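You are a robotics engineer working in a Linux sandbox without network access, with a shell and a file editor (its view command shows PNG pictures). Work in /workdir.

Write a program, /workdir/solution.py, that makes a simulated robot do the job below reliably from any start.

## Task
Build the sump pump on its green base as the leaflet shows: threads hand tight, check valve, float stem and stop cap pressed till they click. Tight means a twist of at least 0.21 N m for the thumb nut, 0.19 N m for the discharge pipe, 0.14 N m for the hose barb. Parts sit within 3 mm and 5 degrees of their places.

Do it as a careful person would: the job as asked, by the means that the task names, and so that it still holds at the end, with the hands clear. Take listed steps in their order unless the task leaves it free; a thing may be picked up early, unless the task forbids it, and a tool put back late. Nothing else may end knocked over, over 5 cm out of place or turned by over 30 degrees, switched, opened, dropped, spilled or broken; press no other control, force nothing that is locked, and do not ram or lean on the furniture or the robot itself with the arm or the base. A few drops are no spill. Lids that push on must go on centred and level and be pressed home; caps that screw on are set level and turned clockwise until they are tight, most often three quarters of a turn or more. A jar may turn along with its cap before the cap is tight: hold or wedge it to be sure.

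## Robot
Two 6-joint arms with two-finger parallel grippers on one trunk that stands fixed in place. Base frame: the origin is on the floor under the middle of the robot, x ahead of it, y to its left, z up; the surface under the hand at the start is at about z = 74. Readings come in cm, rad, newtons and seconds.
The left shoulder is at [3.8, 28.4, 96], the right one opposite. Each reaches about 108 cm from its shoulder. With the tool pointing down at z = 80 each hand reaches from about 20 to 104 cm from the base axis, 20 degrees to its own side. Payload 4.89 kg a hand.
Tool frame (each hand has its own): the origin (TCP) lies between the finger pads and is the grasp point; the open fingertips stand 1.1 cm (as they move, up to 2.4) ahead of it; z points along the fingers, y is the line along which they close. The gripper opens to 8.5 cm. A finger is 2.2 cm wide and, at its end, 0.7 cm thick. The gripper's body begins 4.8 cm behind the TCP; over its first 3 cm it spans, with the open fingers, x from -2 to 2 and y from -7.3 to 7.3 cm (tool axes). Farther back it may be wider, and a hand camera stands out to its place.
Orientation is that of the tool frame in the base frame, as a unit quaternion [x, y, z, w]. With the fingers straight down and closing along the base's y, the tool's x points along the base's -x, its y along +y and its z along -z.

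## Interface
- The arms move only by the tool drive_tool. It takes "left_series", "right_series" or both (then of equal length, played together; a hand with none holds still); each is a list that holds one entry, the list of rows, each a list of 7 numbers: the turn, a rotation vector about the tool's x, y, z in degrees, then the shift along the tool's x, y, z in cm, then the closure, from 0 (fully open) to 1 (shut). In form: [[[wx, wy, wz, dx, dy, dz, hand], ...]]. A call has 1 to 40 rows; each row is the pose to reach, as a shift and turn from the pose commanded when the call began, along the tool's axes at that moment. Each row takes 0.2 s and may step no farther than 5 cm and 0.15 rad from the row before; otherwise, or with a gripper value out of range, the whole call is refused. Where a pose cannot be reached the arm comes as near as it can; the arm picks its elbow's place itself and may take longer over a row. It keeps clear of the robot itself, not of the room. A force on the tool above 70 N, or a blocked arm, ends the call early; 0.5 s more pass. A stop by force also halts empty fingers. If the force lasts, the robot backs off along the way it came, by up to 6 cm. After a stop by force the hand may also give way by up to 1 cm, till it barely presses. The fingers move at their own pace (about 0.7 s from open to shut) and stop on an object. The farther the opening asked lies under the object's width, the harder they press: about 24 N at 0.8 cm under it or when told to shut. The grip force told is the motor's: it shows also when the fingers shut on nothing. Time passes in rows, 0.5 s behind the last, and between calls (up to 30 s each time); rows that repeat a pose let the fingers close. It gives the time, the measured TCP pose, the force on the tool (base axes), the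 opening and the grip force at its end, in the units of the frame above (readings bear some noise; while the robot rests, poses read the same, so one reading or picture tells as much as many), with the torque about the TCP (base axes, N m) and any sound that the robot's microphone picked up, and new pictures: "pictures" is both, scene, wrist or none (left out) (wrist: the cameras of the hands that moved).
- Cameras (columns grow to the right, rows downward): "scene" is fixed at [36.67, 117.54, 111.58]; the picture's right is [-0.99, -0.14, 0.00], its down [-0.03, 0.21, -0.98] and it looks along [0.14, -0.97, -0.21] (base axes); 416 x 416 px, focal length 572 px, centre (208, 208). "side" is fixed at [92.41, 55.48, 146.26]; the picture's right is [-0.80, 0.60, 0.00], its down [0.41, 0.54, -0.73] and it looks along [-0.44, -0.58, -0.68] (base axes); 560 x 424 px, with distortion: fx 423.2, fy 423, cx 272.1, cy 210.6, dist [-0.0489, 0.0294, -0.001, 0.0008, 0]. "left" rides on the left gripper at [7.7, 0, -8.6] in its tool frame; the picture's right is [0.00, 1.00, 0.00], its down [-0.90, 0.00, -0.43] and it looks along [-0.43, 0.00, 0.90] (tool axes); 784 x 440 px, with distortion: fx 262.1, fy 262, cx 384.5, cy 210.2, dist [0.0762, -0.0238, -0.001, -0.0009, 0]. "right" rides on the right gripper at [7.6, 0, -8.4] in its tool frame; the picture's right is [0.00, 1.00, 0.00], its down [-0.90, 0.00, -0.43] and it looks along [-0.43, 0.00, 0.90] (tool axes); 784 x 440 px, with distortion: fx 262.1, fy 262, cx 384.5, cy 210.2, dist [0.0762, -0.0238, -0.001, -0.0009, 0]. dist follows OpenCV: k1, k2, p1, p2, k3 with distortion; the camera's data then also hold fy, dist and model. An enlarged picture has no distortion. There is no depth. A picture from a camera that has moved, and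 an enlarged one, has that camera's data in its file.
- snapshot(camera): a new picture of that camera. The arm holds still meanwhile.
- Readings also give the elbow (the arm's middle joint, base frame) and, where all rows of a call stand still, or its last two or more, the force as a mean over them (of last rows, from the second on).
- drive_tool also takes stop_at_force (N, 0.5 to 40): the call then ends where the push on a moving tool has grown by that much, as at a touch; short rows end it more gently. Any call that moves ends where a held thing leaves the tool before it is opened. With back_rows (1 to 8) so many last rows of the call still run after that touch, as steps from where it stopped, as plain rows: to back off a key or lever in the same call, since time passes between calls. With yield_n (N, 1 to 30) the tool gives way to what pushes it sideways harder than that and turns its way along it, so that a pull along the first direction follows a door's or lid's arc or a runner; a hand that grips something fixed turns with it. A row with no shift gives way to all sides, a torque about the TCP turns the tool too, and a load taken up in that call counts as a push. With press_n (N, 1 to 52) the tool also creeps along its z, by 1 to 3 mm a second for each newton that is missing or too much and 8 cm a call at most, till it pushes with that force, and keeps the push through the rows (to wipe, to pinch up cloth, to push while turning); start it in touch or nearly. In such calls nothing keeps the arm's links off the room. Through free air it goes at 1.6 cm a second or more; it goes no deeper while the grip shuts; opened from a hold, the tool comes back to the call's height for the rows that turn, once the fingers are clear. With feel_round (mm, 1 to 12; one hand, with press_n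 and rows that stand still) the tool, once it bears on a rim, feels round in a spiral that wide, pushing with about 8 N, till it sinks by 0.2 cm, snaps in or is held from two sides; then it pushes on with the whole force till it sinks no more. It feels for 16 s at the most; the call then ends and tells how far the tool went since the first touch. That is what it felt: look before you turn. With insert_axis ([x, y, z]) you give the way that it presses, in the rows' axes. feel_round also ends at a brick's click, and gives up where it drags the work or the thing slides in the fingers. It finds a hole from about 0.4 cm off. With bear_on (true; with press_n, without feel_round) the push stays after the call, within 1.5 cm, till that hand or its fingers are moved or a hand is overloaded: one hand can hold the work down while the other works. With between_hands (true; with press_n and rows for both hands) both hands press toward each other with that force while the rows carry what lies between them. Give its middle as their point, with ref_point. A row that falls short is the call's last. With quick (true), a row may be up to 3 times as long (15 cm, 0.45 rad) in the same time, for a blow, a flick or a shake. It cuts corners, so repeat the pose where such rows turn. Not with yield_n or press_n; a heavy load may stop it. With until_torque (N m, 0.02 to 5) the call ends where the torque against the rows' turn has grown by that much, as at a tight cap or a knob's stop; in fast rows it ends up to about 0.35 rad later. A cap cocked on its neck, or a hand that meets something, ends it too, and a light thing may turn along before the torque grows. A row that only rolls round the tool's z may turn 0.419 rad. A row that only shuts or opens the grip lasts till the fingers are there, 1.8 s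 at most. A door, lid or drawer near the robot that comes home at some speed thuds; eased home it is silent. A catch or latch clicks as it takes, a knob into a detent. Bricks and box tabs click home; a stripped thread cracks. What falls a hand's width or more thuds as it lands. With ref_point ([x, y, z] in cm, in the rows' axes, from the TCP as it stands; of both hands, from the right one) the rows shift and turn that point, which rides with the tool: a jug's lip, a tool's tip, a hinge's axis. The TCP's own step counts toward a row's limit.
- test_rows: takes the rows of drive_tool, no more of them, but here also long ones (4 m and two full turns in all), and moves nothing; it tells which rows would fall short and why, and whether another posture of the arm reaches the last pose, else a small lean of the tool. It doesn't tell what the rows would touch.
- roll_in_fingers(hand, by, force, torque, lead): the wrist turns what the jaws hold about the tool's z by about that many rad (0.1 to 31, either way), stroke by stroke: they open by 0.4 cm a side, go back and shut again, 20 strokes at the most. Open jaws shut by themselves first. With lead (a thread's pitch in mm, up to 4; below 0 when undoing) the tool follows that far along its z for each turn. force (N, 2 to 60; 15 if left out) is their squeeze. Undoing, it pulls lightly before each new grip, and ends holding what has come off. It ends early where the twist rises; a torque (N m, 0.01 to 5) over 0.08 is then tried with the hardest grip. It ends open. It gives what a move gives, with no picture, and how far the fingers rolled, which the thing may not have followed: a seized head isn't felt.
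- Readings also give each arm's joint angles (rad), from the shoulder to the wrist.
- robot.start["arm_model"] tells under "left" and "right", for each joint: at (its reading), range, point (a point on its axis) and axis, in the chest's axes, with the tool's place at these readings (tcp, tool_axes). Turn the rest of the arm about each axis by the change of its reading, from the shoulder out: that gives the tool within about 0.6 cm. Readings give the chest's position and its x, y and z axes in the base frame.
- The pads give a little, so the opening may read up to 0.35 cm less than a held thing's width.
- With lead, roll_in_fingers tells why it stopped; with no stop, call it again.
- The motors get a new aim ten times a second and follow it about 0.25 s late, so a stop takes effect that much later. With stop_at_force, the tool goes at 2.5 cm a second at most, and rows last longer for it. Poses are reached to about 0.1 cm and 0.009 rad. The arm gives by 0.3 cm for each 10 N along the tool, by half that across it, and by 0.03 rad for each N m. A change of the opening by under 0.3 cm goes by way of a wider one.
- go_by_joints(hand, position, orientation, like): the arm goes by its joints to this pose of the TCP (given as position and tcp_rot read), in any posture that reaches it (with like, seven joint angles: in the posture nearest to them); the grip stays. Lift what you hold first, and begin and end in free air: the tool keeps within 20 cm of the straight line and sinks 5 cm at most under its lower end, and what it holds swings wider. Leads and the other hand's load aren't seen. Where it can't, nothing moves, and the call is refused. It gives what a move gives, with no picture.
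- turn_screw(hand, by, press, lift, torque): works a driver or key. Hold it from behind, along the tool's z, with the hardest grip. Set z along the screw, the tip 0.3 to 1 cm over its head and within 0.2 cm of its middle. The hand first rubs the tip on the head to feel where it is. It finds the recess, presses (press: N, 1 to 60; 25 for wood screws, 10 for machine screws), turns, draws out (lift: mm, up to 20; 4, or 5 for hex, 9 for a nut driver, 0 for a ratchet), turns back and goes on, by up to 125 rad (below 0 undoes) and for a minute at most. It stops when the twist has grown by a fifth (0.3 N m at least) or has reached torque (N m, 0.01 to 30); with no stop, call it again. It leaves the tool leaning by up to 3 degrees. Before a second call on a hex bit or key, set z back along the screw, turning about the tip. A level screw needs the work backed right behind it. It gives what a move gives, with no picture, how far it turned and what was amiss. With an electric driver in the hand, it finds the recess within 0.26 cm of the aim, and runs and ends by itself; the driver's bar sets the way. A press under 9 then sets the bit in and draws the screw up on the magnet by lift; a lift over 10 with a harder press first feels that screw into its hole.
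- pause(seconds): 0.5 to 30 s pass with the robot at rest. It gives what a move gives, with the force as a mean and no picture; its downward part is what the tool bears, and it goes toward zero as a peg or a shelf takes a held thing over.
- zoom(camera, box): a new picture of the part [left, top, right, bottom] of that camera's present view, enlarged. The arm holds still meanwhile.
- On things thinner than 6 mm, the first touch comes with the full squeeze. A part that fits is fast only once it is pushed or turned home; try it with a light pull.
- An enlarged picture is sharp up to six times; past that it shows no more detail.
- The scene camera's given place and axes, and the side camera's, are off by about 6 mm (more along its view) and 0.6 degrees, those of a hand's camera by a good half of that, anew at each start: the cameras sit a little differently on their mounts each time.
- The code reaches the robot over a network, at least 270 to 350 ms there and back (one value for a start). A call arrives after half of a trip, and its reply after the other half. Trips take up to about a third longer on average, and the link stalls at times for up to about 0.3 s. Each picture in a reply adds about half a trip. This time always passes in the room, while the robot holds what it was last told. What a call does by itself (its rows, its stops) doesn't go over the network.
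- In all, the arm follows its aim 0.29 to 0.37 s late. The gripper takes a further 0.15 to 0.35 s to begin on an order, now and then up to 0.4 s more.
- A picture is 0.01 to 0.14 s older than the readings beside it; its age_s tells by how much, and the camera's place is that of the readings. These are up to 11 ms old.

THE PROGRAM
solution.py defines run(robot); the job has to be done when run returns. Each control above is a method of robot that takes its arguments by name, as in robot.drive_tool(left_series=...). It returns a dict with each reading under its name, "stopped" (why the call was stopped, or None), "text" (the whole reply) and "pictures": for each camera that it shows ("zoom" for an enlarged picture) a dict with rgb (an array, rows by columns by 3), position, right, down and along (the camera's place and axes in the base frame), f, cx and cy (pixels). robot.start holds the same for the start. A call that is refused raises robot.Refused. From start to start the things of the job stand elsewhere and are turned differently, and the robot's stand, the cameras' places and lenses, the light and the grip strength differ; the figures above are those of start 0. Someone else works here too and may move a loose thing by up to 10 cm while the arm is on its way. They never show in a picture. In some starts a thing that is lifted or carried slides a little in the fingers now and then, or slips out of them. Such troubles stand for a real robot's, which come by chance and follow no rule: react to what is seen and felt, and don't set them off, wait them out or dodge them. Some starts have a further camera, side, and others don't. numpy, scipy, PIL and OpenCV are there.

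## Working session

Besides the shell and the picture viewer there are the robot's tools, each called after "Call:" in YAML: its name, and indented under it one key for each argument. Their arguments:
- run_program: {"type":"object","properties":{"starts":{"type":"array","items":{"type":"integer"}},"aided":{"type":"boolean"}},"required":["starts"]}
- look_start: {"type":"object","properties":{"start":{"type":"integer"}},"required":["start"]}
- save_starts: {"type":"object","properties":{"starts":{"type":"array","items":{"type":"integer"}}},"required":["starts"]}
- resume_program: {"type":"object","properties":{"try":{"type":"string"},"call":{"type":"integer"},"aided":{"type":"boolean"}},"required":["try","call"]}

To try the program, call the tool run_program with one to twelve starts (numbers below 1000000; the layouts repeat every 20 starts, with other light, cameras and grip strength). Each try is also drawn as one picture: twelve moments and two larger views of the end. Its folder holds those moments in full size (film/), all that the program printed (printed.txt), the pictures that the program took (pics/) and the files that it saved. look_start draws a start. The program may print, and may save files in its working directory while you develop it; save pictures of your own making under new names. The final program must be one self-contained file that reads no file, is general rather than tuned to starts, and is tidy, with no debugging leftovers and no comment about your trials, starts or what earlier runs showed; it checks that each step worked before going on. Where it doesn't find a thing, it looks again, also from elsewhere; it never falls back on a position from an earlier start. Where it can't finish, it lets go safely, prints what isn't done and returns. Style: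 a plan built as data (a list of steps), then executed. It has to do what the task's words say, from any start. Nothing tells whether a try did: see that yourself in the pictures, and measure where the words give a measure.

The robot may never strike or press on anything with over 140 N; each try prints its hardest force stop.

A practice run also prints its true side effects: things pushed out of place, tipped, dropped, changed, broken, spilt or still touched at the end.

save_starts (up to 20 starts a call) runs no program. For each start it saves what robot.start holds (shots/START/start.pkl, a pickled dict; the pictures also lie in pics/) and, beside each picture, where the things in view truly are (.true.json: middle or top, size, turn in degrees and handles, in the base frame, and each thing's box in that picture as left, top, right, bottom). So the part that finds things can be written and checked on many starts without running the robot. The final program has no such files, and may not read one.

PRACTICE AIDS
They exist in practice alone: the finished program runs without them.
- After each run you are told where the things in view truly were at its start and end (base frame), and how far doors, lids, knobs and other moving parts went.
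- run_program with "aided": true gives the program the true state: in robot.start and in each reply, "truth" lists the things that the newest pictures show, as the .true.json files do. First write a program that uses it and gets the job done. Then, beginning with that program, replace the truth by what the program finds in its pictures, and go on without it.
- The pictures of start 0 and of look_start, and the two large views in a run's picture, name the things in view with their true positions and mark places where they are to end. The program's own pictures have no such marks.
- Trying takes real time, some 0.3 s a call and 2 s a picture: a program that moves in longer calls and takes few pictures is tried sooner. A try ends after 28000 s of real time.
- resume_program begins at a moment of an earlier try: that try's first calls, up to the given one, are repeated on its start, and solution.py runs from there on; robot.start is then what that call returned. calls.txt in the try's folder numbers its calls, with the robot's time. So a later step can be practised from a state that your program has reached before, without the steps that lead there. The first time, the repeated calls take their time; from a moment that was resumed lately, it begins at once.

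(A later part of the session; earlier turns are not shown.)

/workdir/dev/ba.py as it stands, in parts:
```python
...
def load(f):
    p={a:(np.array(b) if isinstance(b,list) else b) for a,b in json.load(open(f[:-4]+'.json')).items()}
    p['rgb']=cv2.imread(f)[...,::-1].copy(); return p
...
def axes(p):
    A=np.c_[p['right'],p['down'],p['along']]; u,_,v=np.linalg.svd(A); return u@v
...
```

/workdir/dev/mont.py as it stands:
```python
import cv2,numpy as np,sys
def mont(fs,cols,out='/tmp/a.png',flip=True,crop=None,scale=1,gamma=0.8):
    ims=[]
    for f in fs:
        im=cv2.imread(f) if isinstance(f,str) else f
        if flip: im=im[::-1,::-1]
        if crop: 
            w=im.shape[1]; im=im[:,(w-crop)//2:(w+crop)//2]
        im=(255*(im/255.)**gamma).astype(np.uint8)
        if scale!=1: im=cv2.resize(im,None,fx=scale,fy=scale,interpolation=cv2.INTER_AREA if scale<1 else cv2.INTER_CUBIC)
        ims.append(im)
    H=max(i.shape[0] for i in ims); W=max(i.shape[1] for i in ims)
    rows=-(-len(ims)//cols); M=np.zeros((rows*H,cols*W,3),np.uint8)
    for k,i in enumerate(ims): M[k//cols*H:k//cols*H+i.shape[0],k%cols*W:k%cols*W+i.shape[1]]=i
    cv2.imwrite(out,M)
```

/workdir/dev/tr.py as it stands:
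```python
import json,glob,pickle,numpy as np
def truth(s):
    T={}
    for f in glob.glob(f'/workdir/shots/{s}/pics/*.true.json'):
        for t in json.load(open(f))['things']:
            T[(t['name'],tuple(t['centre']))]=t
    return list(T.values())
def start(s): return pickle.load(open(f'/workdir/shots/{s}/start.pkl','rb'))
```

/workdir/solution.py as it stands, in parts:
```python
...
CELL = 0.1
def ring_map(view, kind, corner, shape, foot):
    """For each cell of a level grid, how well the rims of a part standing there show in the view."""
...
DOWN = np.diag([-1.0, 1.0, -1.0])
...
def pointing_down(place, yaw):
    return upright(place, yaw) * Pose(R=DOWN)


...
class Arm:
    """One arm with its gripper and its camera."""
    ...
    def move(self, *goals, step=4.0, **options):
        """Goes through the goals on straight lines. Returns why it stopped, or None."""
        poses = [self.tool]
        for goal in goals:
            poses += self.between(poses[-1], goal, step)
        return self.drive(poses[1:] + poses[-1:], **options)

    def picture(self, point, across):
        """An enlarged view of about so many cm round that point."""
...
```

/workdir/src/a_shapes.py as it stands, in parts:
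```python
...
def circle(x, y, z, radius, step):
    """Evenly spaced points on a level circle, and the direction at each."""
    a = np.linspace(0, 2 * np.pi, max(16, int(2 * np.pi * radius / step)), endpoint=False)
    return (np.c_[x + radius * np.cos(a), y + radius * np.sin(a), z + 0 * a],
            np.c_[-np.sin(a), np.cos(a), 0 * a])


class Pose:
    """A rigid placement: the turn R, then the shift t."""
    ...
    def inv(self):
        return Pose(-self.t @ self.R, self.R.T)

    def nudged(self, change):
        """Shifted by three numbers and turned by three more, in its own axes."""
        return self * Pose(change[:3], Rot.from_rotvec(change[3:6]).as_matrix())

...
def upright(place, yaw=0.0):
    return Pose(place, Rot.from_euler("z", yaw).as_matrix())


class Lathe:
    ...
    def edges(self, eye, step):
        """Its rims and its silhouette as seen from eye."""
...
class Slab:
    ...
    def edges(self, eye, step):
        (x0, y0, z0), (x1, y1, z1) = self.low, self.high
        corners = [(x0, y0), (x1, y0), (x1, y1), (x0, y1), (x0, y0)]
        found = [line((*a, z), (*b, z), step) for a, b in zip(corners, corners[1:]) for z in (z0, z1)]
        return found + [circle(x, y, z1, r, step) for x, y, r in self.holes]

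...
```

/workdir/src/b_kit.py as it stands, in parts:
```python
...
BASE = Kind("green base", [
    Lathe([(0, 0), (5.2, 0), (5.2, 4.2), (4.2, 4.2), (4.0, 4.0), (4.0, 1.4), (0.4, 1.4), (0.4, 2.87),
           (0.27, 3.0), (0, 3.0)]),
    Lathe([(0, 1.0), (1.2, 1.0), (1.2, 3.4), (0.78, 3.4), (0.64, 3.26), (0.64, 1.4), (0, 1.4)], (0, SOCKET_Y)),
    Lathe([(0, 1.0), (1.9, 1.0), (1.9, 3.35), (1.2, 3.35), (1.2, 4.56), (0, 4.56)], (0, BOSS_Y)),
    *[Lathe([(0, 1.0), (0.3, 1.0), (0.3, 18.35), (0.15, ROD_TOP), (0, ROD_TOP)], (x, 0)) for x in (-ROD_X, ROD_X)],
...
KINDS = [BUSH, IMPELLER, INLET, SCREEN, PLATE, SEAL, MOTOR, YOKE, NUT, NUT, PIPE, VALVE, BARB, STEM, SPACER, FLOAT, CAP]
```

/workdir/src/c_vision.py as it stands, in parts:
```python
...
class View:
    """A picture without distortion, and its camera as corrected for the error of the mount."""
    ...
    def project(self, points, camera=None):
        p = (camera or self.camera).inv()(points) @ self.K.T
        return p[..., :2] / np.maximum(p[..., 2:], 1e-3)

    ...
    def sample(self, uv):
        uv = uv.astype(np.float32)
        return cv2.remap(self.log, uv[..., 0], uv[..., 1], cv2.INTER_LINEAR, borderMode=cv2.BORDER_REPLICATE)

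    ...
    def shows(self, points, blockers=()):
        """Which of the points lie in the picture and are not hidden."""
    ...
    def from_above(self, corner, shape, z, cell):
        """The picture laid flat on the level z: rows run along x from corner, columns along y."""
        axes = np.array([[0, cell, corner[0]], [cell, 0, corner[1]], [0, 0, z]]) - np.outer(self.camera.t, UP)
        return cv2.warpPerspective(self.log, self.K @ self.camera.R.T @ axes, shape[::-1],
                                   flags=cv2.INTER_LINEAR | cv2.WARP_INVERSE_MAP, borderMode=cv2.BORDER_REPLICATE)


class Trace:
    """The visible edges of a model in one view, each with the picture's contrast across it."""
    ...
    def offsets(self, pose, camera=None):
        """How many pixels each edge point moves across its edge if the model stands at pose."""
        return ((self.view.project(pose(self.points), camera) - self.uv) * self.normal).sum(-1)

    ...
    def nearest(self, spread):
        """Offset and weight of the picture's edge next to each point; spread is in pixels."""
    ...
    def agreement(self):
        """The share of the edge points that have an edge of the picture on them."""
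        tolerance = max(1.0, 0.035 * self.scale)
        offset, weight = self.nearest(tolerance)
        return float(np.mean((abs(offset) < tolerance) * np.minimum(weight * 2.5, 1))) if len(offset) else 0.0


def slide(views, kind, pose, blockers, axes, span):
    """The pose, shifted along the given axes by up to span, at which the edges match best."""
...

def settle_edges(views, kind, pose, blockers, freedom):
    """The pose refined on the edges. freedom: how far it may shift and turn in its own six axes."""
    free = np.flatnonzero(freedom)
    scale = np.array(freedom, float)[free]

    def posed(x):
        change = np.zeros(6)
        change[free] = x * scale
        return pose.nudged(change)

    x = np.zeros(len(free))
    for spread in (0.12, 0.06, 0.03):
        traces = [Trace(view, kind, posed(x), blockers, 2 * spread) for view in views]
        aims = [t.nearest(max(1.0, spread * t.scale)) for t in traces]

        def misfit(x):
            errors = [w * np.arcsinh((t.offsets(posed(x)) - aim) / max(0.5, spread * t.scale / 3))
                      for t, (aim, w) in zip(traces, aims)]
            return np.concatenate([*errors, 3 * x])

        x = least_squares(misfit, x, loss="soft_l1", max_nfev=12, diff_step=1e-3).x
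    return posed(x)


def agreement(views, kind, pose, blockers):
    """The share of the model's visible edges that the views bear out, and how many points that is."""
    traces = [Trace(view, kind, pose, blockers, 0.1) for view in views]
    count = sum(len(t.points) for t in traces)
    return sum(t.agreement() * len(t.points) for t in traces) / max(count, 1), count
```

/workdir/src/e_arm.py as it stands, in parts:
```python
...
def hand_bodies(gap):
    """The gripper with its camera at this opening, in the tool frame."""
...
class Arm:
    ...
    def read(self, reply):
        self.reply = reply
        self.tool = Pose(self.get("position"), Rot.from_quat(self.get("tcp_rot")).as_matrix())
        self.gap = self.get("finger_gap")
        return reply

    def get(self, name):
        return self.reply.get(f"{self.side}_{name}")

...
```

View /tmp/a.png

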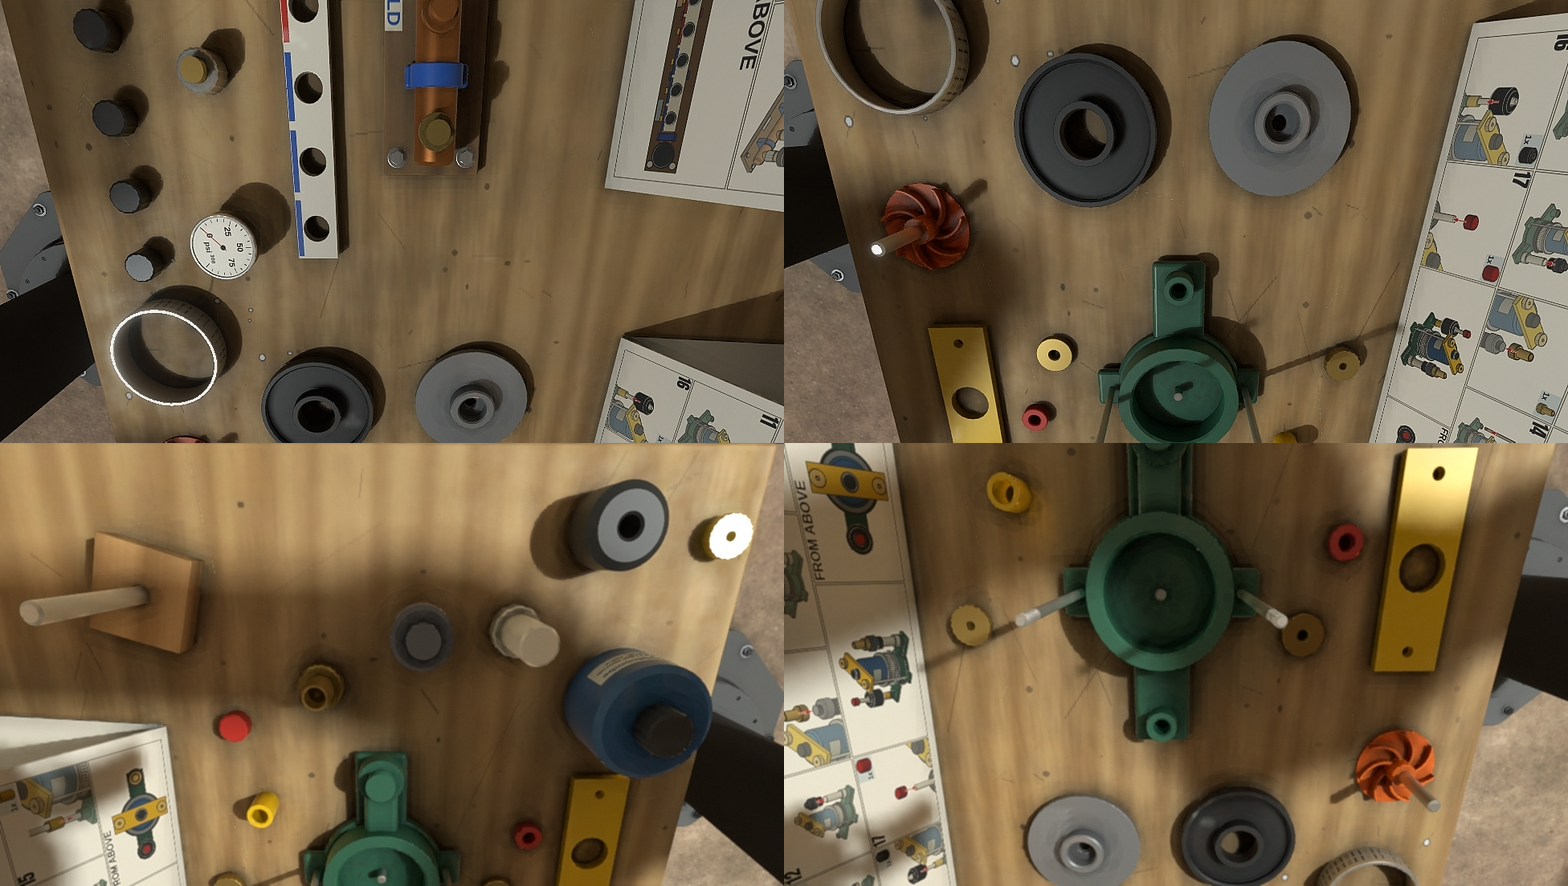

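```bash
cd /workdir; python3 - <<'E'
import re
s=open('src/c_vision.py').read()
i=s.index('def settle_edges'); j=s.index('def agreement(views')
new='''def edge_errors(traces, spread):
    """A function of pose and mount that tells how far the model's edges lie off those in the pictures."""
    aims = [t.nearest(max(1.0, spread * t.scale)) for t in traces]

    def errors(pose, mount=None):
        return np.concatenate([
            weight * np.arcsinh((t.offsets(pose, None if mount is None else t.view.told.nudged(mount)) - aim)
                                / max(0.5, spread * t.scale / 3))
            for t, (aim, weight) in zip(traces, aims)])

    return errors


def settle_edges(views, kind, pose, blockers, freedom):
    """The pose refined on the edges. freedom: how far it may shift and turn in its own six axes."""
    spans = np.diag(np.array(freedom, float))[np.flatnonzero(freedom)]
    x = np.zeros(len(spans))
    for spread in (0.12, 0.06, 0.03):
        errors = edge_errors([Trace(view, kind, pose.nudged(x @ spans), blockers, 2 * spread) for view in views], spread)
        x = least_squares(lambda x: np.r_[errors(pose.nudged(x @ spans)), 3 * x], x,
                          loss="soft_l1", max_nfev=12, diff_step=1e-3).x
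    return pose.nudged(x @ spans)


def calibrate(views, base):
    """The error of the camera's mount and the pose of the base, from views of it from several sides."""
    spans = np.array([0.3, 0.3, 0.3, 0.008, 0.008, 0.008, 1, 1, 0.3, 0.05])

    def unpack(x):
        return upright(base.t + (x * spans)[6:9], base.yaw + (x * spans)[9]), (x * spans)[:6]

    poses = [slide([view], BASE, base, [], view.camera.R.T[:2], 0.9) for view in views]
    x = np.zeros(len(spans))
    for spread in (0.15, 0.1, 0.06, 0.03, 0.03):
        errors = edge_errors([Trace(view, BASE, pose, [], 2 * spread) for view, pose in zip(views, poses)], spread)
        x = least_squares(lambda x: np.r_[errors(*unpack(x)), 3 * x], x, loss="soft_l1", max_nfev=12, diff_step=1e-3).x
        pose, mount = unpack(x)
        poses = [pose] * len(views)
        for view in views:
            view.camera = view.told.nudged(mount)
    return pose, mount


'''
open('src/c_vision.py','w').write(s[:i]+new+s[j:])
E
cat > dev/common.py <<'E'
import pickle,glob,sys,time
sys.path.insert(0,'/workdir/dev')
from tr import truth
from mont import mont
exec(''.join(open(f).read() for f in sorted(glob.glob('/workdir/src/[a-e]*_*.py'))))
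np.set_printoptions(precision=2,suppress=True,linewidth=200)
def toview(d,mount=np.zeros(6),gap=8.5):
    t,R=d['told']; K=d['K']
    v=View(dict(right=R[:,0],down=R[:,1],along=R[:,2],position=t,f=K[0,0],fy=K[1,1],cx=K[0,2],cy=K[1,2],rgb=d['rgb']),mount)
    v.blockers=[(v.told*Pose(*d['eye']).inv(),hand_bodies(d.get('gap',gap)))]
    v.side=d['side']
    return v
def draw(view,kind,pose,blockers=(),im=None,col=(255,0,255)):
    im=np.ascontiguousarray(view.rgb[...,::-1]) if im is None else im
    t=Trace(view,kind,pose,blockers,0.1)
    for u in t.uv: cv2.circle(im,tuple(np.rint(u*8).astype(int)),5,col,-1,cv2.LINE_AA,3)
    return im
E
cat > dev/t_cal.py <<'E'
exec(open('/workdir/dev/common.py').read())
for f in sorted(glob.glob('/workdir/runs/*/data.pkl')):
    d=pickle.load(open(f,'rb'))
    b=d.get('base') if 'base' in d else {'3':(62.1,-9.8,74),'18':(72.2,10.8,74)}[f.split('start')[1].split('/')[0]]
    for s in ('left','right'):
        vs=[toview(x) for x in d['cal'][s]]
        t0=time.time(); p,m=calibrate(vs,upright(b))
        print(f[14:-9],s,p.t,round(np.degrees(p.yaw),2),m[:3],np.degrees(m[3:]),[round(agreement([v],BASE,p,[])[0],2) for v in vs],round(time.time()-t0,1))
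E
python3 dev/t_cal.py
```

```text
011_start18 left [71.72 10.54 71.92] -0.81 [-0.03 -1.45  1.95] [-0.21 -0.65  0.31] [0.19, 0.13, 0.14, 0.13] 1.6
011_start18 right [72.26 10.84 74.14] -3.01 [ 1.45 -0.06  0.15] [-0.87 -2.13  3.02] [0.16, 0.15, 0.16, 0.15] 1.2
011_start3 left [62.53 -9.61 74.  ] 0.09 [ 0.35 -0.02 -0.22] [ 0.24  0.06 -0.09] [0.79, 0.83, 0.84, 0.84] 1.4
011_start3 right [62.4  -9.49 73.93] -0.33 [0.65 0.05 0.17] [-0.11 -0.21  0.1 ] [0.76, 0.76, 0.77, 0.79] 1.0
```

```bash
cd /workdir; cat runs/011_start18/printed.txt; python3 -c "
import pickle;print(pickle.load(open('dev/bases.pkl','rb')))" | head -30; cat > /tmp/v.py <<'E'
exec(open('/workdir/dev/common.py').read())
d=pickle.load(open('/workdir/runs/011_start18/data.pkl','rb'))
ims=[draw(toview(x),BASE,upright((72.2,10.8,74))) for s in ('left','right') for x in d['cal'][s]]
mont(ims,4,flip=False,crop=500,scale=0.8)
E
python3 /tmp/v.py
```

```text
[72.1  5.5 74. ] 0.57115906 0.98694444
left 11.9 [-0.05 -0.04  0.01] [0.328, 0.648, 0.0, 1.096, 1.745, 1.576, -1.239] -1.245
left 22.5 [-0.08  0.11 -0.09] [0.382, 0.442, 0.0, 1.529, 2.217, 1.665, 0.368] 0.351
left 11.9 [ 0.16 -0.02 -0.03] [0.326, 0.654, 0.0, 1.084, 1.737, 1.573, 1.899] 1.897
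left 6.6 [ 0.04 -0.01 -0.01] [0.155, 0.829, 0.0, 0.796, 1.407, 1.292, 0.908] 1.028
right 6.3 [ 0.03 -0.02  0.  ] [0.459, 0.82, 0.0, 0.798, 1.621, 1.578, -1.108] 1.113
right 16.2 [-0.03 -0.02  0.02] [0.532, 0.595, 0.0, 1.281, 2.103, 1.705, 0.515] -0.49
right 6.3 [ 0.02  0.05 -0.07] [0.459, 0.824, 0.0, 0.789, 1.613, 1.574, 2.03] -2.029
right 2.9 [0.03 0.05 0.1 ] [0.286, 0.981, 0.0, 0.52, 1.328, 1.267, 1.045] -1.161
85.28893065452576
{0: (np.float64(67.40000000000032), np.float64(0.9999999999999085), np.float64(0.0)), 1: (np.float64(62.40000000000025), np.float64(-4.600000000000072), np.float64(0.008726646259971648)), 2: (np.float64(57.20000000000017), np.float64(5.599999999999891), np.float64(-0.008726646259971648)), 3: (np.float64(62.70000000000025), np.float64(-10.000000000000053), np.float64(0.0)), 4: (np.float64(62.40000000000025), np.float64(5.099999999999895), np.float64(0.0)), 5: (np.float64(57.300000000000175), np.float64(5.999999999999892), np.float64(0.0)), 6: (np.float64(57.10000000000017), np.float64(-4.1000000000000725), np.float64(0.0)), 7: (np.float64(62.200000000000244), np.float64(10.39999999999988), np.float64(0.0)), 8: (np.float64(57.400000000000176), np.float64(0.29999999999991145), np.float64(0.0)), 9: (np.float64(57.70000000000019), np.float64(0.6999999999999109), np.float64(0.008726646259971648)), 10: (np.float64(62.10000000000024), np.float64(0.19999999999991136), np.float64(0.008726646259971648)), 11: (np.float64(57.20000000000017), np.float64(0.29999999999991145), np.float64(0.0)), 12: (np.float64(67.00000000000031), np.float64(0.49999999999991074), np.float64(-0.008726646259971648)), 13: (np.float64(62.60000000000025), np.float64(-4.700000000000072), np.float64(0.0)), 14: (np.float64(62.10000000000024), np.float64(0.5999999999999108), np.float64(0.0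)), 15: (np.float64(57.20000000000017), np.float64(-4.100000000000078), np.float64(0.008726646259971648)), 16: (np.float64(62.10000000000024), np.float64(10.799999999999873), np.float64(0.0)), 17: (np.float64(57.00000000000017), np.float64(-4.000000000000073), np.float64(0.0)), 18: (np.float64(72.40000000000039), np.float64(5.7999999999998915), np.float64(0.0)), 19: (np.float64(67.40000000000032), np.float64(0.09999999999991127), np.float64(0.0))}
```

View /tmp/a.png

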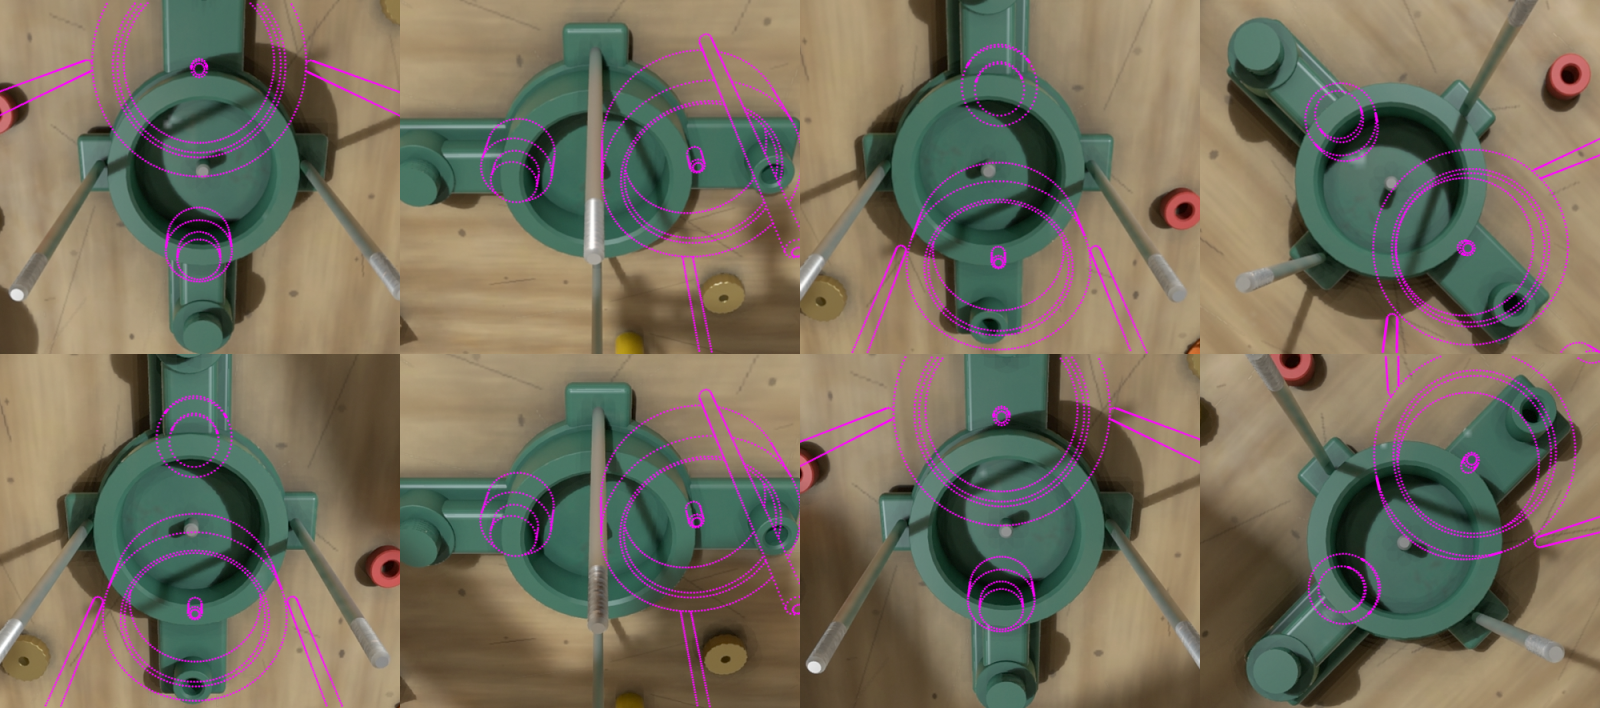

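```bash
cd /workdir; sed -i 's/(72.2,10.8,74)/(72.1,5.5,74)/' dev/t_cal.py; sed -i 's/view.camera.R.T\[:2\], 0.9)/view.camera.R.T[:2], 1.2)/' src/c_vision.py; python3 dev/t_cal.py
cat src/[a-e]_*.py > solution.py; cat >> solution.py <<'E'
import pickle,time
def run(robot):
    t0=time.time()
    A={s:Arm(robot,s) for s in ('left','right')}
    out={'survey':[],'cal':{'left':[],'right':[]},'pos':robot.start['left_position']}
    def keep(a,v,lst):
        lst.append(dict(side=a.side,told=(v.told.t,v.told.R),K=v.K,rgb=v.rgb,tool=(a.tool.t,a.tool.R),eye=(a.eye.t,a.eye.R)))
    park=lambda a:a.move(pointing_down((45,52*a.sign,110),0))
    park(A['right'])
    base=None
    for a in A.values():
        a.move(pointing_down((58,5*a.sign,110),-a.sign*np.pi/2))
        v=a.picture(a.tool((0,0,36)),37); keep(a,v,out['survey'])
        if base is None:
            m=ring_map(v,BASE,(40,-25),(500,500),74)
            c=v.from_above((40,-25),(500,500),78.2,CELL); g=cv2.blur(((c[...,1]-c[...,0])>0.15).astype(np.float32),(60,60))
            i=np.unravel_index((m*g).argmax(),m.shape); base=np.array([40+i[0]*CELL,-25+i[1]*CELL,74]); print(base,m[i],g[i]); out['base']=base
        for yaw,lean in ((-90*a.sign,0),(0,15),(45*a.sign,-15),(90*a.sign,0)):
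            p=upright(base+[0,0,4],np.radians(yaw))*Pose(R=Rot.from_euler('y',-lean,degrees=True).as_matrix())*Pose((0,0,21),DOWN)
            a.move(p)
            keep(a,a.picture(base+[0,0,4],19),out['cal'][a.side])
        for dx,dy in ((5,18),(-12,20)):
            a.move(pointing_down(base+(dx,dy*a.sign,36),-a.sign*np.pi/2))
            keep(a,a.picture(a.tool((0,0,36)),37),out['survey'])
        park(a)
    pickle.dump(out,open('data.pkl','wb')); print(time.time()-t0)
E
```

```text
011_start18 left [72.62  5.47 73.96] 0.13 [-0.04  0.22 -0.74] [-0.    0.38  0.03] [0.75, 0.77, 0.75, 0.8] 1.8
011_start18 right [72.43  5.4  73.96] -0.16 [ 0.03 -0.31 -0.43] [ 0.09 -0.18  0.26] [0.82, 0.78, 0.75, 0.84] 1.3
011_start3 left [62.53 -9.61 74.  ] 0.09 [ 0.35 -0.02 -0.22] [ 0.24  0.06 -0.09] [0.79, 0.83, 0.84, 0.84] 1.8
011_start3 right [62.4  -9.49 73.93] -0.33 [0.65 0.05 0.17] [-0.11 -0.21  0.1 ] [0.76, 0.76, 0.77, 0.79] 1.4
```

Call:
run_program:
  starts: [2,7,9,13,16,19]

```text
start 2: the program ran to its end; ended at 65 s after 33 calls; force stops 0; side effects: none; picture: runs/012_start2/film.png
truly, at the start (base frame, cm): thrust bush middle [34.7, 7.9, 74.4], turned -111.0 degrees; impeller middle [36.8, 20.5, 78.2], turned -92.0 degrees; inlet plate middle [51.0, 30.7, 75.3], turned -92.0 degrees; intake screen middle [38.0, 30.4, 75.4], turned -93.0 degrees; seal plate middle [66.4, 33.7, 75.4], turned 149.0 degrees; shaft seal middle [51.0, -22.9, 74.6], turned -80.0 degrees; pump motor middle [35.5, -9.2, 79.0], turned 89.0 degrees; pump yoke middle [43.4, 4.9, 74.5], turned -13.0 degrees; float spacer middle [44.5, -14.4, 75.5], turned 64.0 degrees; float middle [41.9, -22.7, 76.5], turned 35.0 degrees; thumb nut middle [60.4, -14.3, 74.7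], turned -28.0 degrees; thumb nut middle [69.6, 12.6, 74.7], turned 22.0 degrees; discharge pipe middle [72.6, -15.3, 78.2], turned 178.0 degrees; check valve middle [53.1, -12.4, 77.0], turned -65.0 degrees; hose barb middle [46.0, -8.0, 76.5], turned 8.0 degrees; float stem middle [65.1, -22.7, 82.3], turned -94.0 degrees
truly, at the end (base frame, cm): thrust bush middle [34.7, 7.9, 74.4], turned -111.0 degrees; impeller middle [36.8, 20.5, 78.2], turned -92.0 degrees; inlet plate middle [51.0, 30.7, 75.3], turned -92.0 degrees; intake screen middle [38.0, 30.4, 75.4], turned -93.0 degrees; seal plate middle [66.4, 33.7, 75.4], turned 149.0 degrees; shaft seal middle [51.0, -22.9, 74.6], turned -80.0 degrees; pump motor middle [35.5, -9.2, 79.0], turned 89.0 degrees; pump yoke middle [43.4, 4.9, 74.5], turned -13.0 degrees; float spacer middle [44.5, -14.4, 75.5], turned 64.0 degrees; float middle [41.9, -22.7, 76.5], turned 35.0 degrees; thumb nut middle [60.4, -14.3, 74.7], turned -28.0 degrees; thumb nut middle [69.6, 12.6, 74.7], turned 22.0 degrees; discharge pipe middle [72.6, -15.3, 78.2], turned 178.0 degrees; check valve middle [53.1, -12.4, 77.0], turned -65.0 degrees; hose barb middle [46.0, -8.0, 76.5], turned 8.0 degrees; float stem middle [65.1, -22.7, 82.3], turned -94.0 degrees
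[57.6  5.6 74. ] 0.62355673 0.9891667
150.2652428150177

start 7: the program ran to its end; ended at 67 s after 33 calls; force stops 0; side effects: none; picture: runs/012_start7/film.png
truly, at the start (base frame, cm): thrust bush middle [56.4, 25.7, 74.4], turned -110.0 degrees; impeller middle [46.5, 24.7, 78.2], turned -109.0 degrees; inlet plate middle [56.3, 37.5, 75.3], turned -86.0 degrees; intake screen middle [42.7, 36.9, 75.4], turned -91.0 degrees; seal plate middle [72.2, 39.9, 75.4], turned -156.0 degrees; shaft seal middle [48.6, 6.2, 74.6], turned -49.0 degrees; pump motor middle [37.9, -5.0, 79.0], turned -121.0 degrees; pump yoke middle [42.0, 10.5, 74.5], turned 0.0 degrees; float spacer middle [63.1, -18.2, 75.5], turned -164.0 degrees; float middle [41.9, -16.8, 76.5], turned 26.0 degrees; thumb nut middle [76.6, 18.2, 74.7], turned -110.0 degrees; thumb nut middle [47.5, -1.1, 74.7], turned 65.0 degrees; discharge pipe middle [56.8, -11.6, 78.2], turned 83.0 degrees; check valve middle [76.4, -2.5, 77.0], turned 75.0 degrees; hose barb middle [63.3, -8.6, 76.5], turned -32.0 degrees; float stem middle [75.1, -15.6, 82.3], turned -63.0 degrees
truly, at the end (base frame, cm): thrust bush middle [56.4, 25.7, 74.4], turned -110.0 degrees; impeller middle [46.5, 24.7, 78.2], turned -109.0 degrees; inlet plate middle [56.3, 37.5, 75.3], turned -86.0 degrees; intake screen middle [42.7, 36.9, 75.4], turned -91.0 degrees; seal plate middle [72.2, 39.9, 75.4], turned -156.0 degrees; shaft seal middle [48.6, 6.2, 74.6], turned -49.0 degrees; pump motor middle [37.9, -5.0, 79.0], turned -121.0 degrees; pump yoke middle [42.0, 10.5, 74.5], turned 0.0 degrees; float spacer middle [63.1, -18.2, 75.5], turned -164.0 degrees; float middle [41.9, -16.8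, 76.5], turned 26.0 degrees; thumb nut middle [76.6, 18.2, 74.7], turned -110.0 degrees; thumb nut middle [47.5, -1.1, 74.7], turned 65.0 degrees; discharge pipe middle [56.8, -11.6, 78.2], turned 83.0 degrees; check valve middle [76.4, -2.5, 77.0], turned 75.0 degrees; hose barb middle [63.3, -8.6, 76.5], turned -32.0 degrees; float stem middle [75.1, -15.6, 82.3], turned -63.0 degrees
[62.4 10.6 74. ] 0.7000576 0.9841667
138.17803812026978

start 9: the program ran to its end; ended at 65 s after 33 calls; force stops 0; side effects: none; picture: runs/012_start9/film.png
truly, at the start (base frame, cm): thrust bush middle [46.3, 10.4, 74.4], turned -133.0 degrees; impeller middle [38.3, 13.8, 78.2], turned -98.0 degrees; inlet plate middle [53.2, 26.9, 75.3], turned -82.0 degrees; intake screen middle [39.8, 26.7, 75.4], turned -110.0 degrees; seal plate middle [65.9, 21.6, 75.4], turned -90.0 degrees; shaft seal middle [31.4, 4.5, 74.6], turned -66.0 degrees; pump motor middle [40.1, -15.0, 79.0], turned -12.0 degrees; pump yoke middle [38.0, 0.3, 74.5], turned 3.0 degrees; float spacer middle [54.0, -14.6, 75.5], turned 83.0 degrees; float middle [33.1, -33.0, 76.5], turned -71.0 degrees; thumb nut middle [49.2, -26.4, 74.7], turned -57.0 degrees; thumb nut middle [70.7, 7.0, 74.7], turned 87.0 degrees; discharge pipe middle [40.6, -26.5, 78.2], turned 18.0 degrees; check valve middle [71.9, -20.6, 77.0], turned 160.0 degrees; hose barb middle [49.1, -15.9, 76.5], turned 170.0 degrees; float stem middle [58.2, -21.3, 82.3], turned -86.0 degrees
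truly, at the end (base frame, cm): thrust bush middle [46.3, 10.4, 74.4], turned -133.0 degrees; impeller middle [38.3, 13.8, 78.2], turned -98.0 degrees; inlet plate middle [53.2, 26.9, 75.3], turned -82.0 degrees; intake screen middle [39.8, 26.7, 75.4], turned -110.0 degrees; seal plate middle [65.9, 21.6, 75.4], turned -90.0 degrees; shaft seal middle [31.4, 4.5, 74.6], turned -66.0 degrees; pump motor middle [40.1, -15.0, 79.0], turned -12.0 degrees; pump yoke middle [38.0, 0.3, 74.5], turned 3.0 degrees; float spacer middle [54.0, -14.6, 75.5], turned 83.0 degrees; float middle [33.1, -33.0, 76.5], turned -71.0 degrees; thumb nut middle [49.2, -26.4, 74.7], turned -57.0 degrees; thumb nut middle [70.7, 7.0, 74.7], turned 87.0 degrees; discharge pipe middle [40.6, -26.5, 78.2], turned 18.0 degrees; check valve middle [71.9, -20.6, 77.0], turned 160.0 degrees; hose barb middle [49.1, -15.9, 76.5], turned 170.0 degrees; float stem middle [58.2, -21.3, 82.3], turned -86.0 degrees
[57.8  0.4 74. ] 0.71726924 0.9861111
132.2793207168579

start 13: the program ran to its end; ended at 64 s after 33 calls; force stops 0; side effects: none; picture: runs/012_start13/film.png
truly, at the start (base frame, cm): thrust bush middle [49.6, 5.6, 74.4], turned 27.0 degrees; impeller middle [41.2, 10.6, 78.2], turned -81.0 degrees; inlet plate middle [57.5, 21.0, 75.3], turned -90.0 degrees; intake screen middle [42.8, 21.2, 75.4], turned 8.0 degrees; seal plate middle [71.0, 19.6, 75.4], turned -94.0 degrees; shaft seal middle [77.1, -16.7, 74.6], turned 73.0 degrees; pump motor middle [42.9, -19.7, 79.0], turned 7.0 degrees; pump yoke middle [40.7, -5.7, 74.5], turned 0.0 degrees; float spacer middle [71.2, -24.5, 75.5], turned 161.0 degrees; float middle [39.0, -30.4, 76.5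], turned -35.0 degrees; thumb nut middle [51.1, -15.6, 74.7], turned 89.0 degrees; thumb nut middle [47.4, -3.7, 74.7], turned -62.0 degrees; discharge pipe middle [56.8, -24.9, 78.2], turned -175.0 degrees; check valve middle [51.4, -33.6, 77.0], turned -68.0 degrees; hose barb middle [64.9, -24.2, 76.5], turned 63.0 degrees; float stem middle [69.6, -32.6, 82.3], turned -86.0 degrees
truly, at the end (base frame, cm): thrust bush middle [49.6, 5.6, 74.4], turned 27.0 degrees; impeller middle [41.2, 10.6, 78.2], turned -81.0 degrees; inlet plate middle [57.5, 21.0, 75.3], turned -90.0 degrees; intake screen middle [42.8, 21.2, 75.4], turned 8.0 degrees; seal plate middle [71.0, 19.6, 75.4], turned -94.0 degrees; shaft seal middle [77.1, -16.7, 74.6], turned 73.0 degrees; pump motor middle [42.9, -19.7, 79.0], turned 7.0 degrees; pump yoke middle [40.7, -5.7, 74.5], turned 0.0 degrees; float spacer middle [71.2, -24.5, 75.5], turned 161.0 degrees; float middle [39.0, -30.4, 76.5], turned -35.0 degrees; thumb nut middle [51.1, -15.6, 74.7], turned 89.0 degrees; thumb nut middle [47.4, -3.7, 74.7], turned -62.0 degrees; discharge pipe middle [56.8, -24.9, 78.2], turned -175.0 degrees; check valve middle [51.4, -33.6, 77.0], turned -68.0 degrees; hose barb middle [64.9, -24.2, 76.5], turned 63.0 degrees; float stem middle [69.6, -32.6, 82.3], turned -86.0 degrees
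[62.3 -4.6 74. ] 0.71254414 0.9855555
128.88246846199036

start 16: the program ran to its end; ended at 65 s after 33 calls; force stops 0; side effects: none; picture: runs/012_start16/film.png
truly, at the start (base frame, cm): thrust bush middle [61.0, 28.8, 74.4], turned -40.0 degrees; impeller middle [39.7, 23.8, 78.2], turned 170.0 degrees; inlet plate middle [59.6, 37.9, 75.3], turned -89.0 degrees; intake screen middle [42.8, 36.9, 75.4], turned -88.0 degrees; seal plate middle [71.7, 29.6, 75.4], turned -90.0 degrees; shaft seal middle [37.1, -4.5, 74.6], turned 72.0 degrees; pump motor middle [49.0, -6.9, 79.0], turned -89.0 degrees; pump yoke middle [42.0, 10.5, 74.5], turned 0.0 degrees; float spacer middle [74.1, 0.3, 75.5], turned -90.0 degrees; float middle [44.2, -16.5, 76.5], turned 163.0 degrees; thumb nut middle [49.6, 11.9, 74.7], turned -93.0 degrees; thumb nut middle [58.7, -4.7, 74.7], turned -25.0 degrees; discharge pipe middle [51.1, 23.6, 78.2], turned -75.0 degrees; check valve middle [53.1, -18.1, 77.0], turned -33.0 degrees; hose barb middle [75.2, -8.5, 76.5], turned -35.0 degrees; float stem middle [65.0, -13.3, 82.3], turned -71.0 degrees
truly, at the end (base frame, cm): thrust bush middle [61.0, 28.8, 74.4], turned -40.0 degrees; impeller middle [39.7, 23.8, 78.2], turned 170.0 degrees; inlet plate middle [59.6, 37.9, 75.3], turned -89.0 degrees; intake screen middle [42.8, 36.9, 75.4], turned -88.0 degrees; seal plate middle [71.7, 29.6, 75.4], turned -90.0 degrees; shaft seal middle [37.1, -4.5, 74.6], turned 72.0 degrees; pump motor middle [49.0, -6.9, 79.0], turned -89.0 degrees; pump yoke middle [42.0, 10.5, 74.5], turned 0.0 degrees; float spacer middle [74.1, 0.3, 75.5], turned -90.0 degrees; float middle [44.2, -16.5, 76.5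], turned 163.0 degrees; thumb nut middle [49.6, 11.9, 74.7], turned -93.0 degrees; thumb nut middle [58.7, -4.7, 74.7], turned -25.0 degrees; discharge pipe middle [51.1, 23.6, 78.2], turned -75.0 degrees; check valve middle [53.1, -18.1, 77.0], turned -33.0 degrees; hose barb middle [75.2, -8.5, 76.5], turned -35.0 degrees; float stem middle [65.0, -13.3, 82.3], turned -71.0 degrees
[62.4 10.9 74. ] 0.66283524 0.97888887
148.31050968170166

start 19: the program ran to its end; ended at 66 s after 33 calls; force stops 0; side effects: none; picture: runs/012_start19/film.png
truly, at the start (base frame, cm): thrust bush middle [59.9, 18.3, 74.4], turned 163.0 degrees; impeller middle [47.5, 14.5, 78.2], turned 8.0 degrees; inlet plate middle [62.0, 27.6, 75.3], turned -92.0 degrees; intake screen middle [49.8, 26.5, 75.4], turned 178.0 degrees; seal plate middle [75.6, 24.6, 75.4], turned -102.0 degrees; shaft seal middle [56.3, 8.8, 74.6], turned 51.0 degrees; pump motor middle [50.4, -15.9, 79.0], turned -106.0 degrees; pump yoke middle [46.8, 0.4, 74.5], turned 14.0 degrees; float spacer middle [50.0, -26.9, 75.5], turned -98.0 degrees; float middle [42.4, -27.8, 76.5], turned -128.0 degrees; thumb nut middle [78.9, -0.8, 74.7], turned 144.0 degrees; thumb nut middle [56.8, -3.9, 74.7], turned -161.0 degrees; discharge pipe middle [60.5, -22.7, 78.2], turned -42.0 degrees; check valve middle [58.9, -29.9, 77.0], turned -109.0 degrees; hose barb middle [75.1, -15.8, 76.5], turned -50.0 degrees; float stem middle [72.1, -25.0, 82.3], turned -128.0 degrees
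truly, at the end (base frame, cm): thrust bush middle [59.9, 18.3, 74.4], turned 163.0 degrees; impeller middle [47.5, 14.5, 78.2], turned 8.0 degrees; inlet plate middle [62.0, 27.6, 75.3], turned -92.0 degrees; intake screen middle [49.8, 26.5, 75.4], turned 178.0 degrees; seal plate middle [75.6, 24.6, 75.4], turned -102.0 degrees; shaft seal middle [56.3, 8.8, 74.6], turned 51.0 degrees; pump motor middle [50.4, -15.9, 79.0], turned -106.0 degrees; pump yoke middle [46.8, 0.4, 74.5], turned 14.0 degrees; float spacer middle [50.0, -26.9, 75.5], turned -98.0 degrees; float middle [42.4, -27.8, 76.5], turned -128.0 degrees; thumb nut middle [78.9, -0.8, 74.7], turned 144.0 degrees; thumb nut middle [56.8, -3.9, 74.7], turned -161.0 degrees; discharge pipe middle [60.5, -22.7, 78.2], turned -42.0 degrees; check valve middle [58.9, -29.9, 77.0], turned -109.0 degrees; hose barb middle [75.1, -15.8, 76.5], turned -50.0 degrees; float stem middle [72.1, -25.0, 82.3], turned -128.0 degrees
[67.8  0.7 74. ] 0.7013221 0.9702778
128.27664732933044
```

```bash
cd /workdir; python3 dev/t_cal.py; cat > dev/t_col.py <<'E'
exec(open('/workdir/dev/common.py').read())
from collections import defaultdict
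S=defaultdict(list); out={}
for f in sorted(glob.glob('/workdir/runs/012*/data.pkl')):
    d=pickle.load(open(f,'rb')); s=int(f.split('start')[1].split('/')[0])
    M={}
    for side in ('left','right'):
        p,M[side]=calibrate([toview(x) for x in d['cal'][side]],upright(d['base']))
    out[s]=(d,M,p.t)
    for x in d['survey']:
        v=toview(x,M[x['side']])
        wood=np.median(v.log[::8,::8].reshape(-1,3),0)
        S['wood'].append(wood)
        for t in truth(s):
            k=[k for k in KINDS if k.name==t['name']]
            if not k: continue
            k=k[0]; pose=upright((*t['centre'][:2],t['foot_top_z'][0]))
            pts=pose(circle(0,0,k.patch[1],k.patch[0],0.2)[0])
            if not v.shows(pts+[0,0,0.3]).all(): continue
            c=np.median(v.sample(v.project(pts)[None])[0],0)
            S[k.name].append(c-wood)
pickle.dump(out,open('/workdir/dev/surv.pkl','wb'))
for n,a in S.items():
    a=np.array(a); f=np.c_[a.mean(1),a[:,0]-a[:,1],a[:,1]-a[:,2]]
    print(f'{n:15s}',len(a),'L',np.percentile(f[:,0],[0,15,50,85,100]),'R-G',np.percentile(f[:,1],[0,15,50,85,100]),'G-B',np.percentile(f[:,2],[0,15,50,85,100]))
E
python3 dev/t_col.py
```

```text
011_start18 left [72.62  5.47 73.96] 0.13 [-0.04  0.22 -0.74] [-0.    0.38  0.03] [0.75, 0.77, 0.75, 0.8] 2.0
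011_start18 right [72.43  5.4  73.96] -0.16 [ 0.03 -0.31 -0.43] [ 0.09 -0.18  0.26] [0.82, 0.78, 0.75, 0.84] 1.8
011_start3 left [62.53 -9.61 74.  ] 0.09 [ 0.35 -0.02 -0.22] [ 0.24  0.06 -0.09] [0.79, 0.83, 0.84, 0.84] 1.6
011_start3 right [62.4  -9.49 73.93] -0.33 [0.65 0.05 0.17] [-0.11 -0.21  0.1 ] [0.76, 0.76, 0.77, 0.79] 1.3
012_start13 left [62.56 -4.45 73.96] 0.27 [ 0.17 -0.28 -0.12] [-0.13  0.16 -0.38] [0.77, 0.8, 0.83, 0.81] 1.5
012_start13 right [62.53 -4.58 73.9 ] -0.08 [-0.08 -0.08  0.28] [0.14 0.18 0.13] [0.73, 0.74, 0.8, 0.74] 1.7
012_start16 left [62.53 10.58 73.97] 0.16 [ 0.02  0.34 -0.22] [-0.04  0.09 -0.31] [0.8, 0.81, 0.85, 0.81] 1.8
012_start16 right [62.55 10.42 73.92] -0.0 [ 0.06 -0.04  0.54] [-0.24  0.32 -0.16] [0.8, 0.77, 0.81, 0.74] 1.2
012_start19 left [67.59  0.38 73.95] 0.08 [-0.08  0.18  0.91] [ 0.1   0.1  -0.19] [0.73, 0.79, 0.81, 0.78] 1.8
012_start19 right [67.45  0.43 73.98] -0.41 [-0.09 -0.25  0.06] [ 0.05 -0.29  0.16] [0.78, 0.77, 0.81, 0.78] 1.6
012_start2 left [57.56  5.53 73.92] -0.1 [ 0.15  0.11 -0.53] [-0.12 -0.27 -0.3 ] [0.73, 0.82, 0.83, 0.8] 1.8
012_start2 right [57.6   5.39 73.92] -0.27 [-0.06  0.38 -1.01] [0.07 0.06 0.41] [0.78, 0.81, 0.86, 0.79] 1.4
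012_start7 left [62.42 10.48 74.04] -0.11 [-0.25  0.24  0.06] [0.2  0.37 0.2 ] [0.8, 0.79, 0.81, 0.8] 1.8
012_start7 right [62.53 10.57 73.97] -0.24 [-0.13 -0.28  0.01] [ 0.1  -0.06  0.25] [0.69, 0.73, 0.77, 0.72] 1.6
012_start9 left [57.59  0.48 73.99] 0.15 [-0.13 -0.03 -0.11] [ 0.03 -0.11 -0.12] [0.7, 0.79, 0.81, 0.81] 1.8
012_start9 right [57.49  0.38 73.95] -0.28 [-0.3  -0.06 -0.29] [0.26 0.44 0.04] [0.74, 0.78, 0.83, 0.75] 1.5
wood            36 L [4.3  4.42 4.58 4.77 4.99] R-G [0.06 0.14 0.18 0.21 0.28] G-B [0.23 0.26 0.29 0.33 0.43]
thrust bush     19 L [-0.14 -0.05  0.26  0.73  0.86] R-G [-0.19 -0.14 -0.02  0.02  0.05] G-B [-0.3  -0.2   0.2   0.23  0.24]
impeller        16 L [-1.13 -0.55 -0.1   0.09  0.27] R-G [0.07 0.15 0.29 0.49 0.7 ] G-B [-0.2  -0.16 -0.02  0.08  0.41]
pump yoke       23 L [-0.53 -0.06  0.4   0.46  0.52] R-G [-0.14 -0.05  0.02  0.07  0.15] G-B [0.17 0.21 0.79 1.07 1.11]
thumb nut       45 L [-0.79 -0.34 -0.11  0.12  0.63] R-G [-0.06 -0.01  0.03  0.1   0.23] G-B [0.17 0.21 0.26 0.3  0.43]
inlet plate     12 L [-0.66 -0.65 -0.55 -0.45 -0.42] R-G [-0.2  -0.19 -0.19 -0.17 -0.15] G-B [-0.29 -0.29 -0.27 -0.27 -0.26]
seal plate      11 L [-0.02  0.    0.02  0.05  0.07] R-G [-0.19 -0.19 -0.17 -0.17 -0.14] G-B [-0.3  -0.29 -0.27 -0.26 -0.25]
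intake screen   6 L [-0.33 -0.33 -0.03  0.22  0.33] R-G [-0.13 -0.13 -0.07 -0.    0.05] G-B [-0.2  -0.2  -0.15 -0.09 -0.07]
shaft seal      21 L [-0.81 -0.12  0.05  0.15  0.17] R-G [0.35 0.46 0.71 0.79 0.82] G-B [-0.27 -0.25 -0.19 -0.13 -0.12]
float spacer    17 L [-0.37 -0.28  0.05  0.31  0.93] R-G [-0.18  0.03  0.07  0.12  0.16] G-B [-0.03  0.77  0.84  0.96  1.1 ]
discharge pipe  13 L [0.12 0.3  0.78 1.02 1.15] R-G [-0.22 -0.15 -0.14 -0.08 -0.03] G-B [-0.33 -0.25 -0.21 -0.15 -0.08]
check valve     15 L [-0.59 -0.48 -0.1   0.27  0.41] R-G [-0.25 -0.19 -0.16 -0.09 -0.03] G-B [-0.4  -0.32 -0.29 -0.22 -0.18]
hose barb       20 L [-0.76 -0.56 -0.34 -0.04  0.15] R-G [-0.06  0.05  0.09  0.15  0.21] G-B [0.11 0.23 0.32 0.38 0.51]
float stem      11 L [0.34 0.43 0.75 0.97 1.06] R-G [-0.21 -0.16 -0.14 -0.08 -0.03] G-B [-0.3  -0.23 -0.21 -0.14 -0.04]
pump motor      15 L [-0.68 -0.55 -0.05  0.13  0.24] R-G [-0.6  -0.58 -0.48 -0.3  -0.23] G-B [-0.69 -0.62 -0.56 -0.49 -0.42]
float           9 L [-1.02 -1.02 -0.91 -0.52 -0.3 ] R-G [-0.13 -0.12 -0.1  -0.08 -0.06] G-B [-0.26 -0.24 -0.18 -0.16 -0.15]
```

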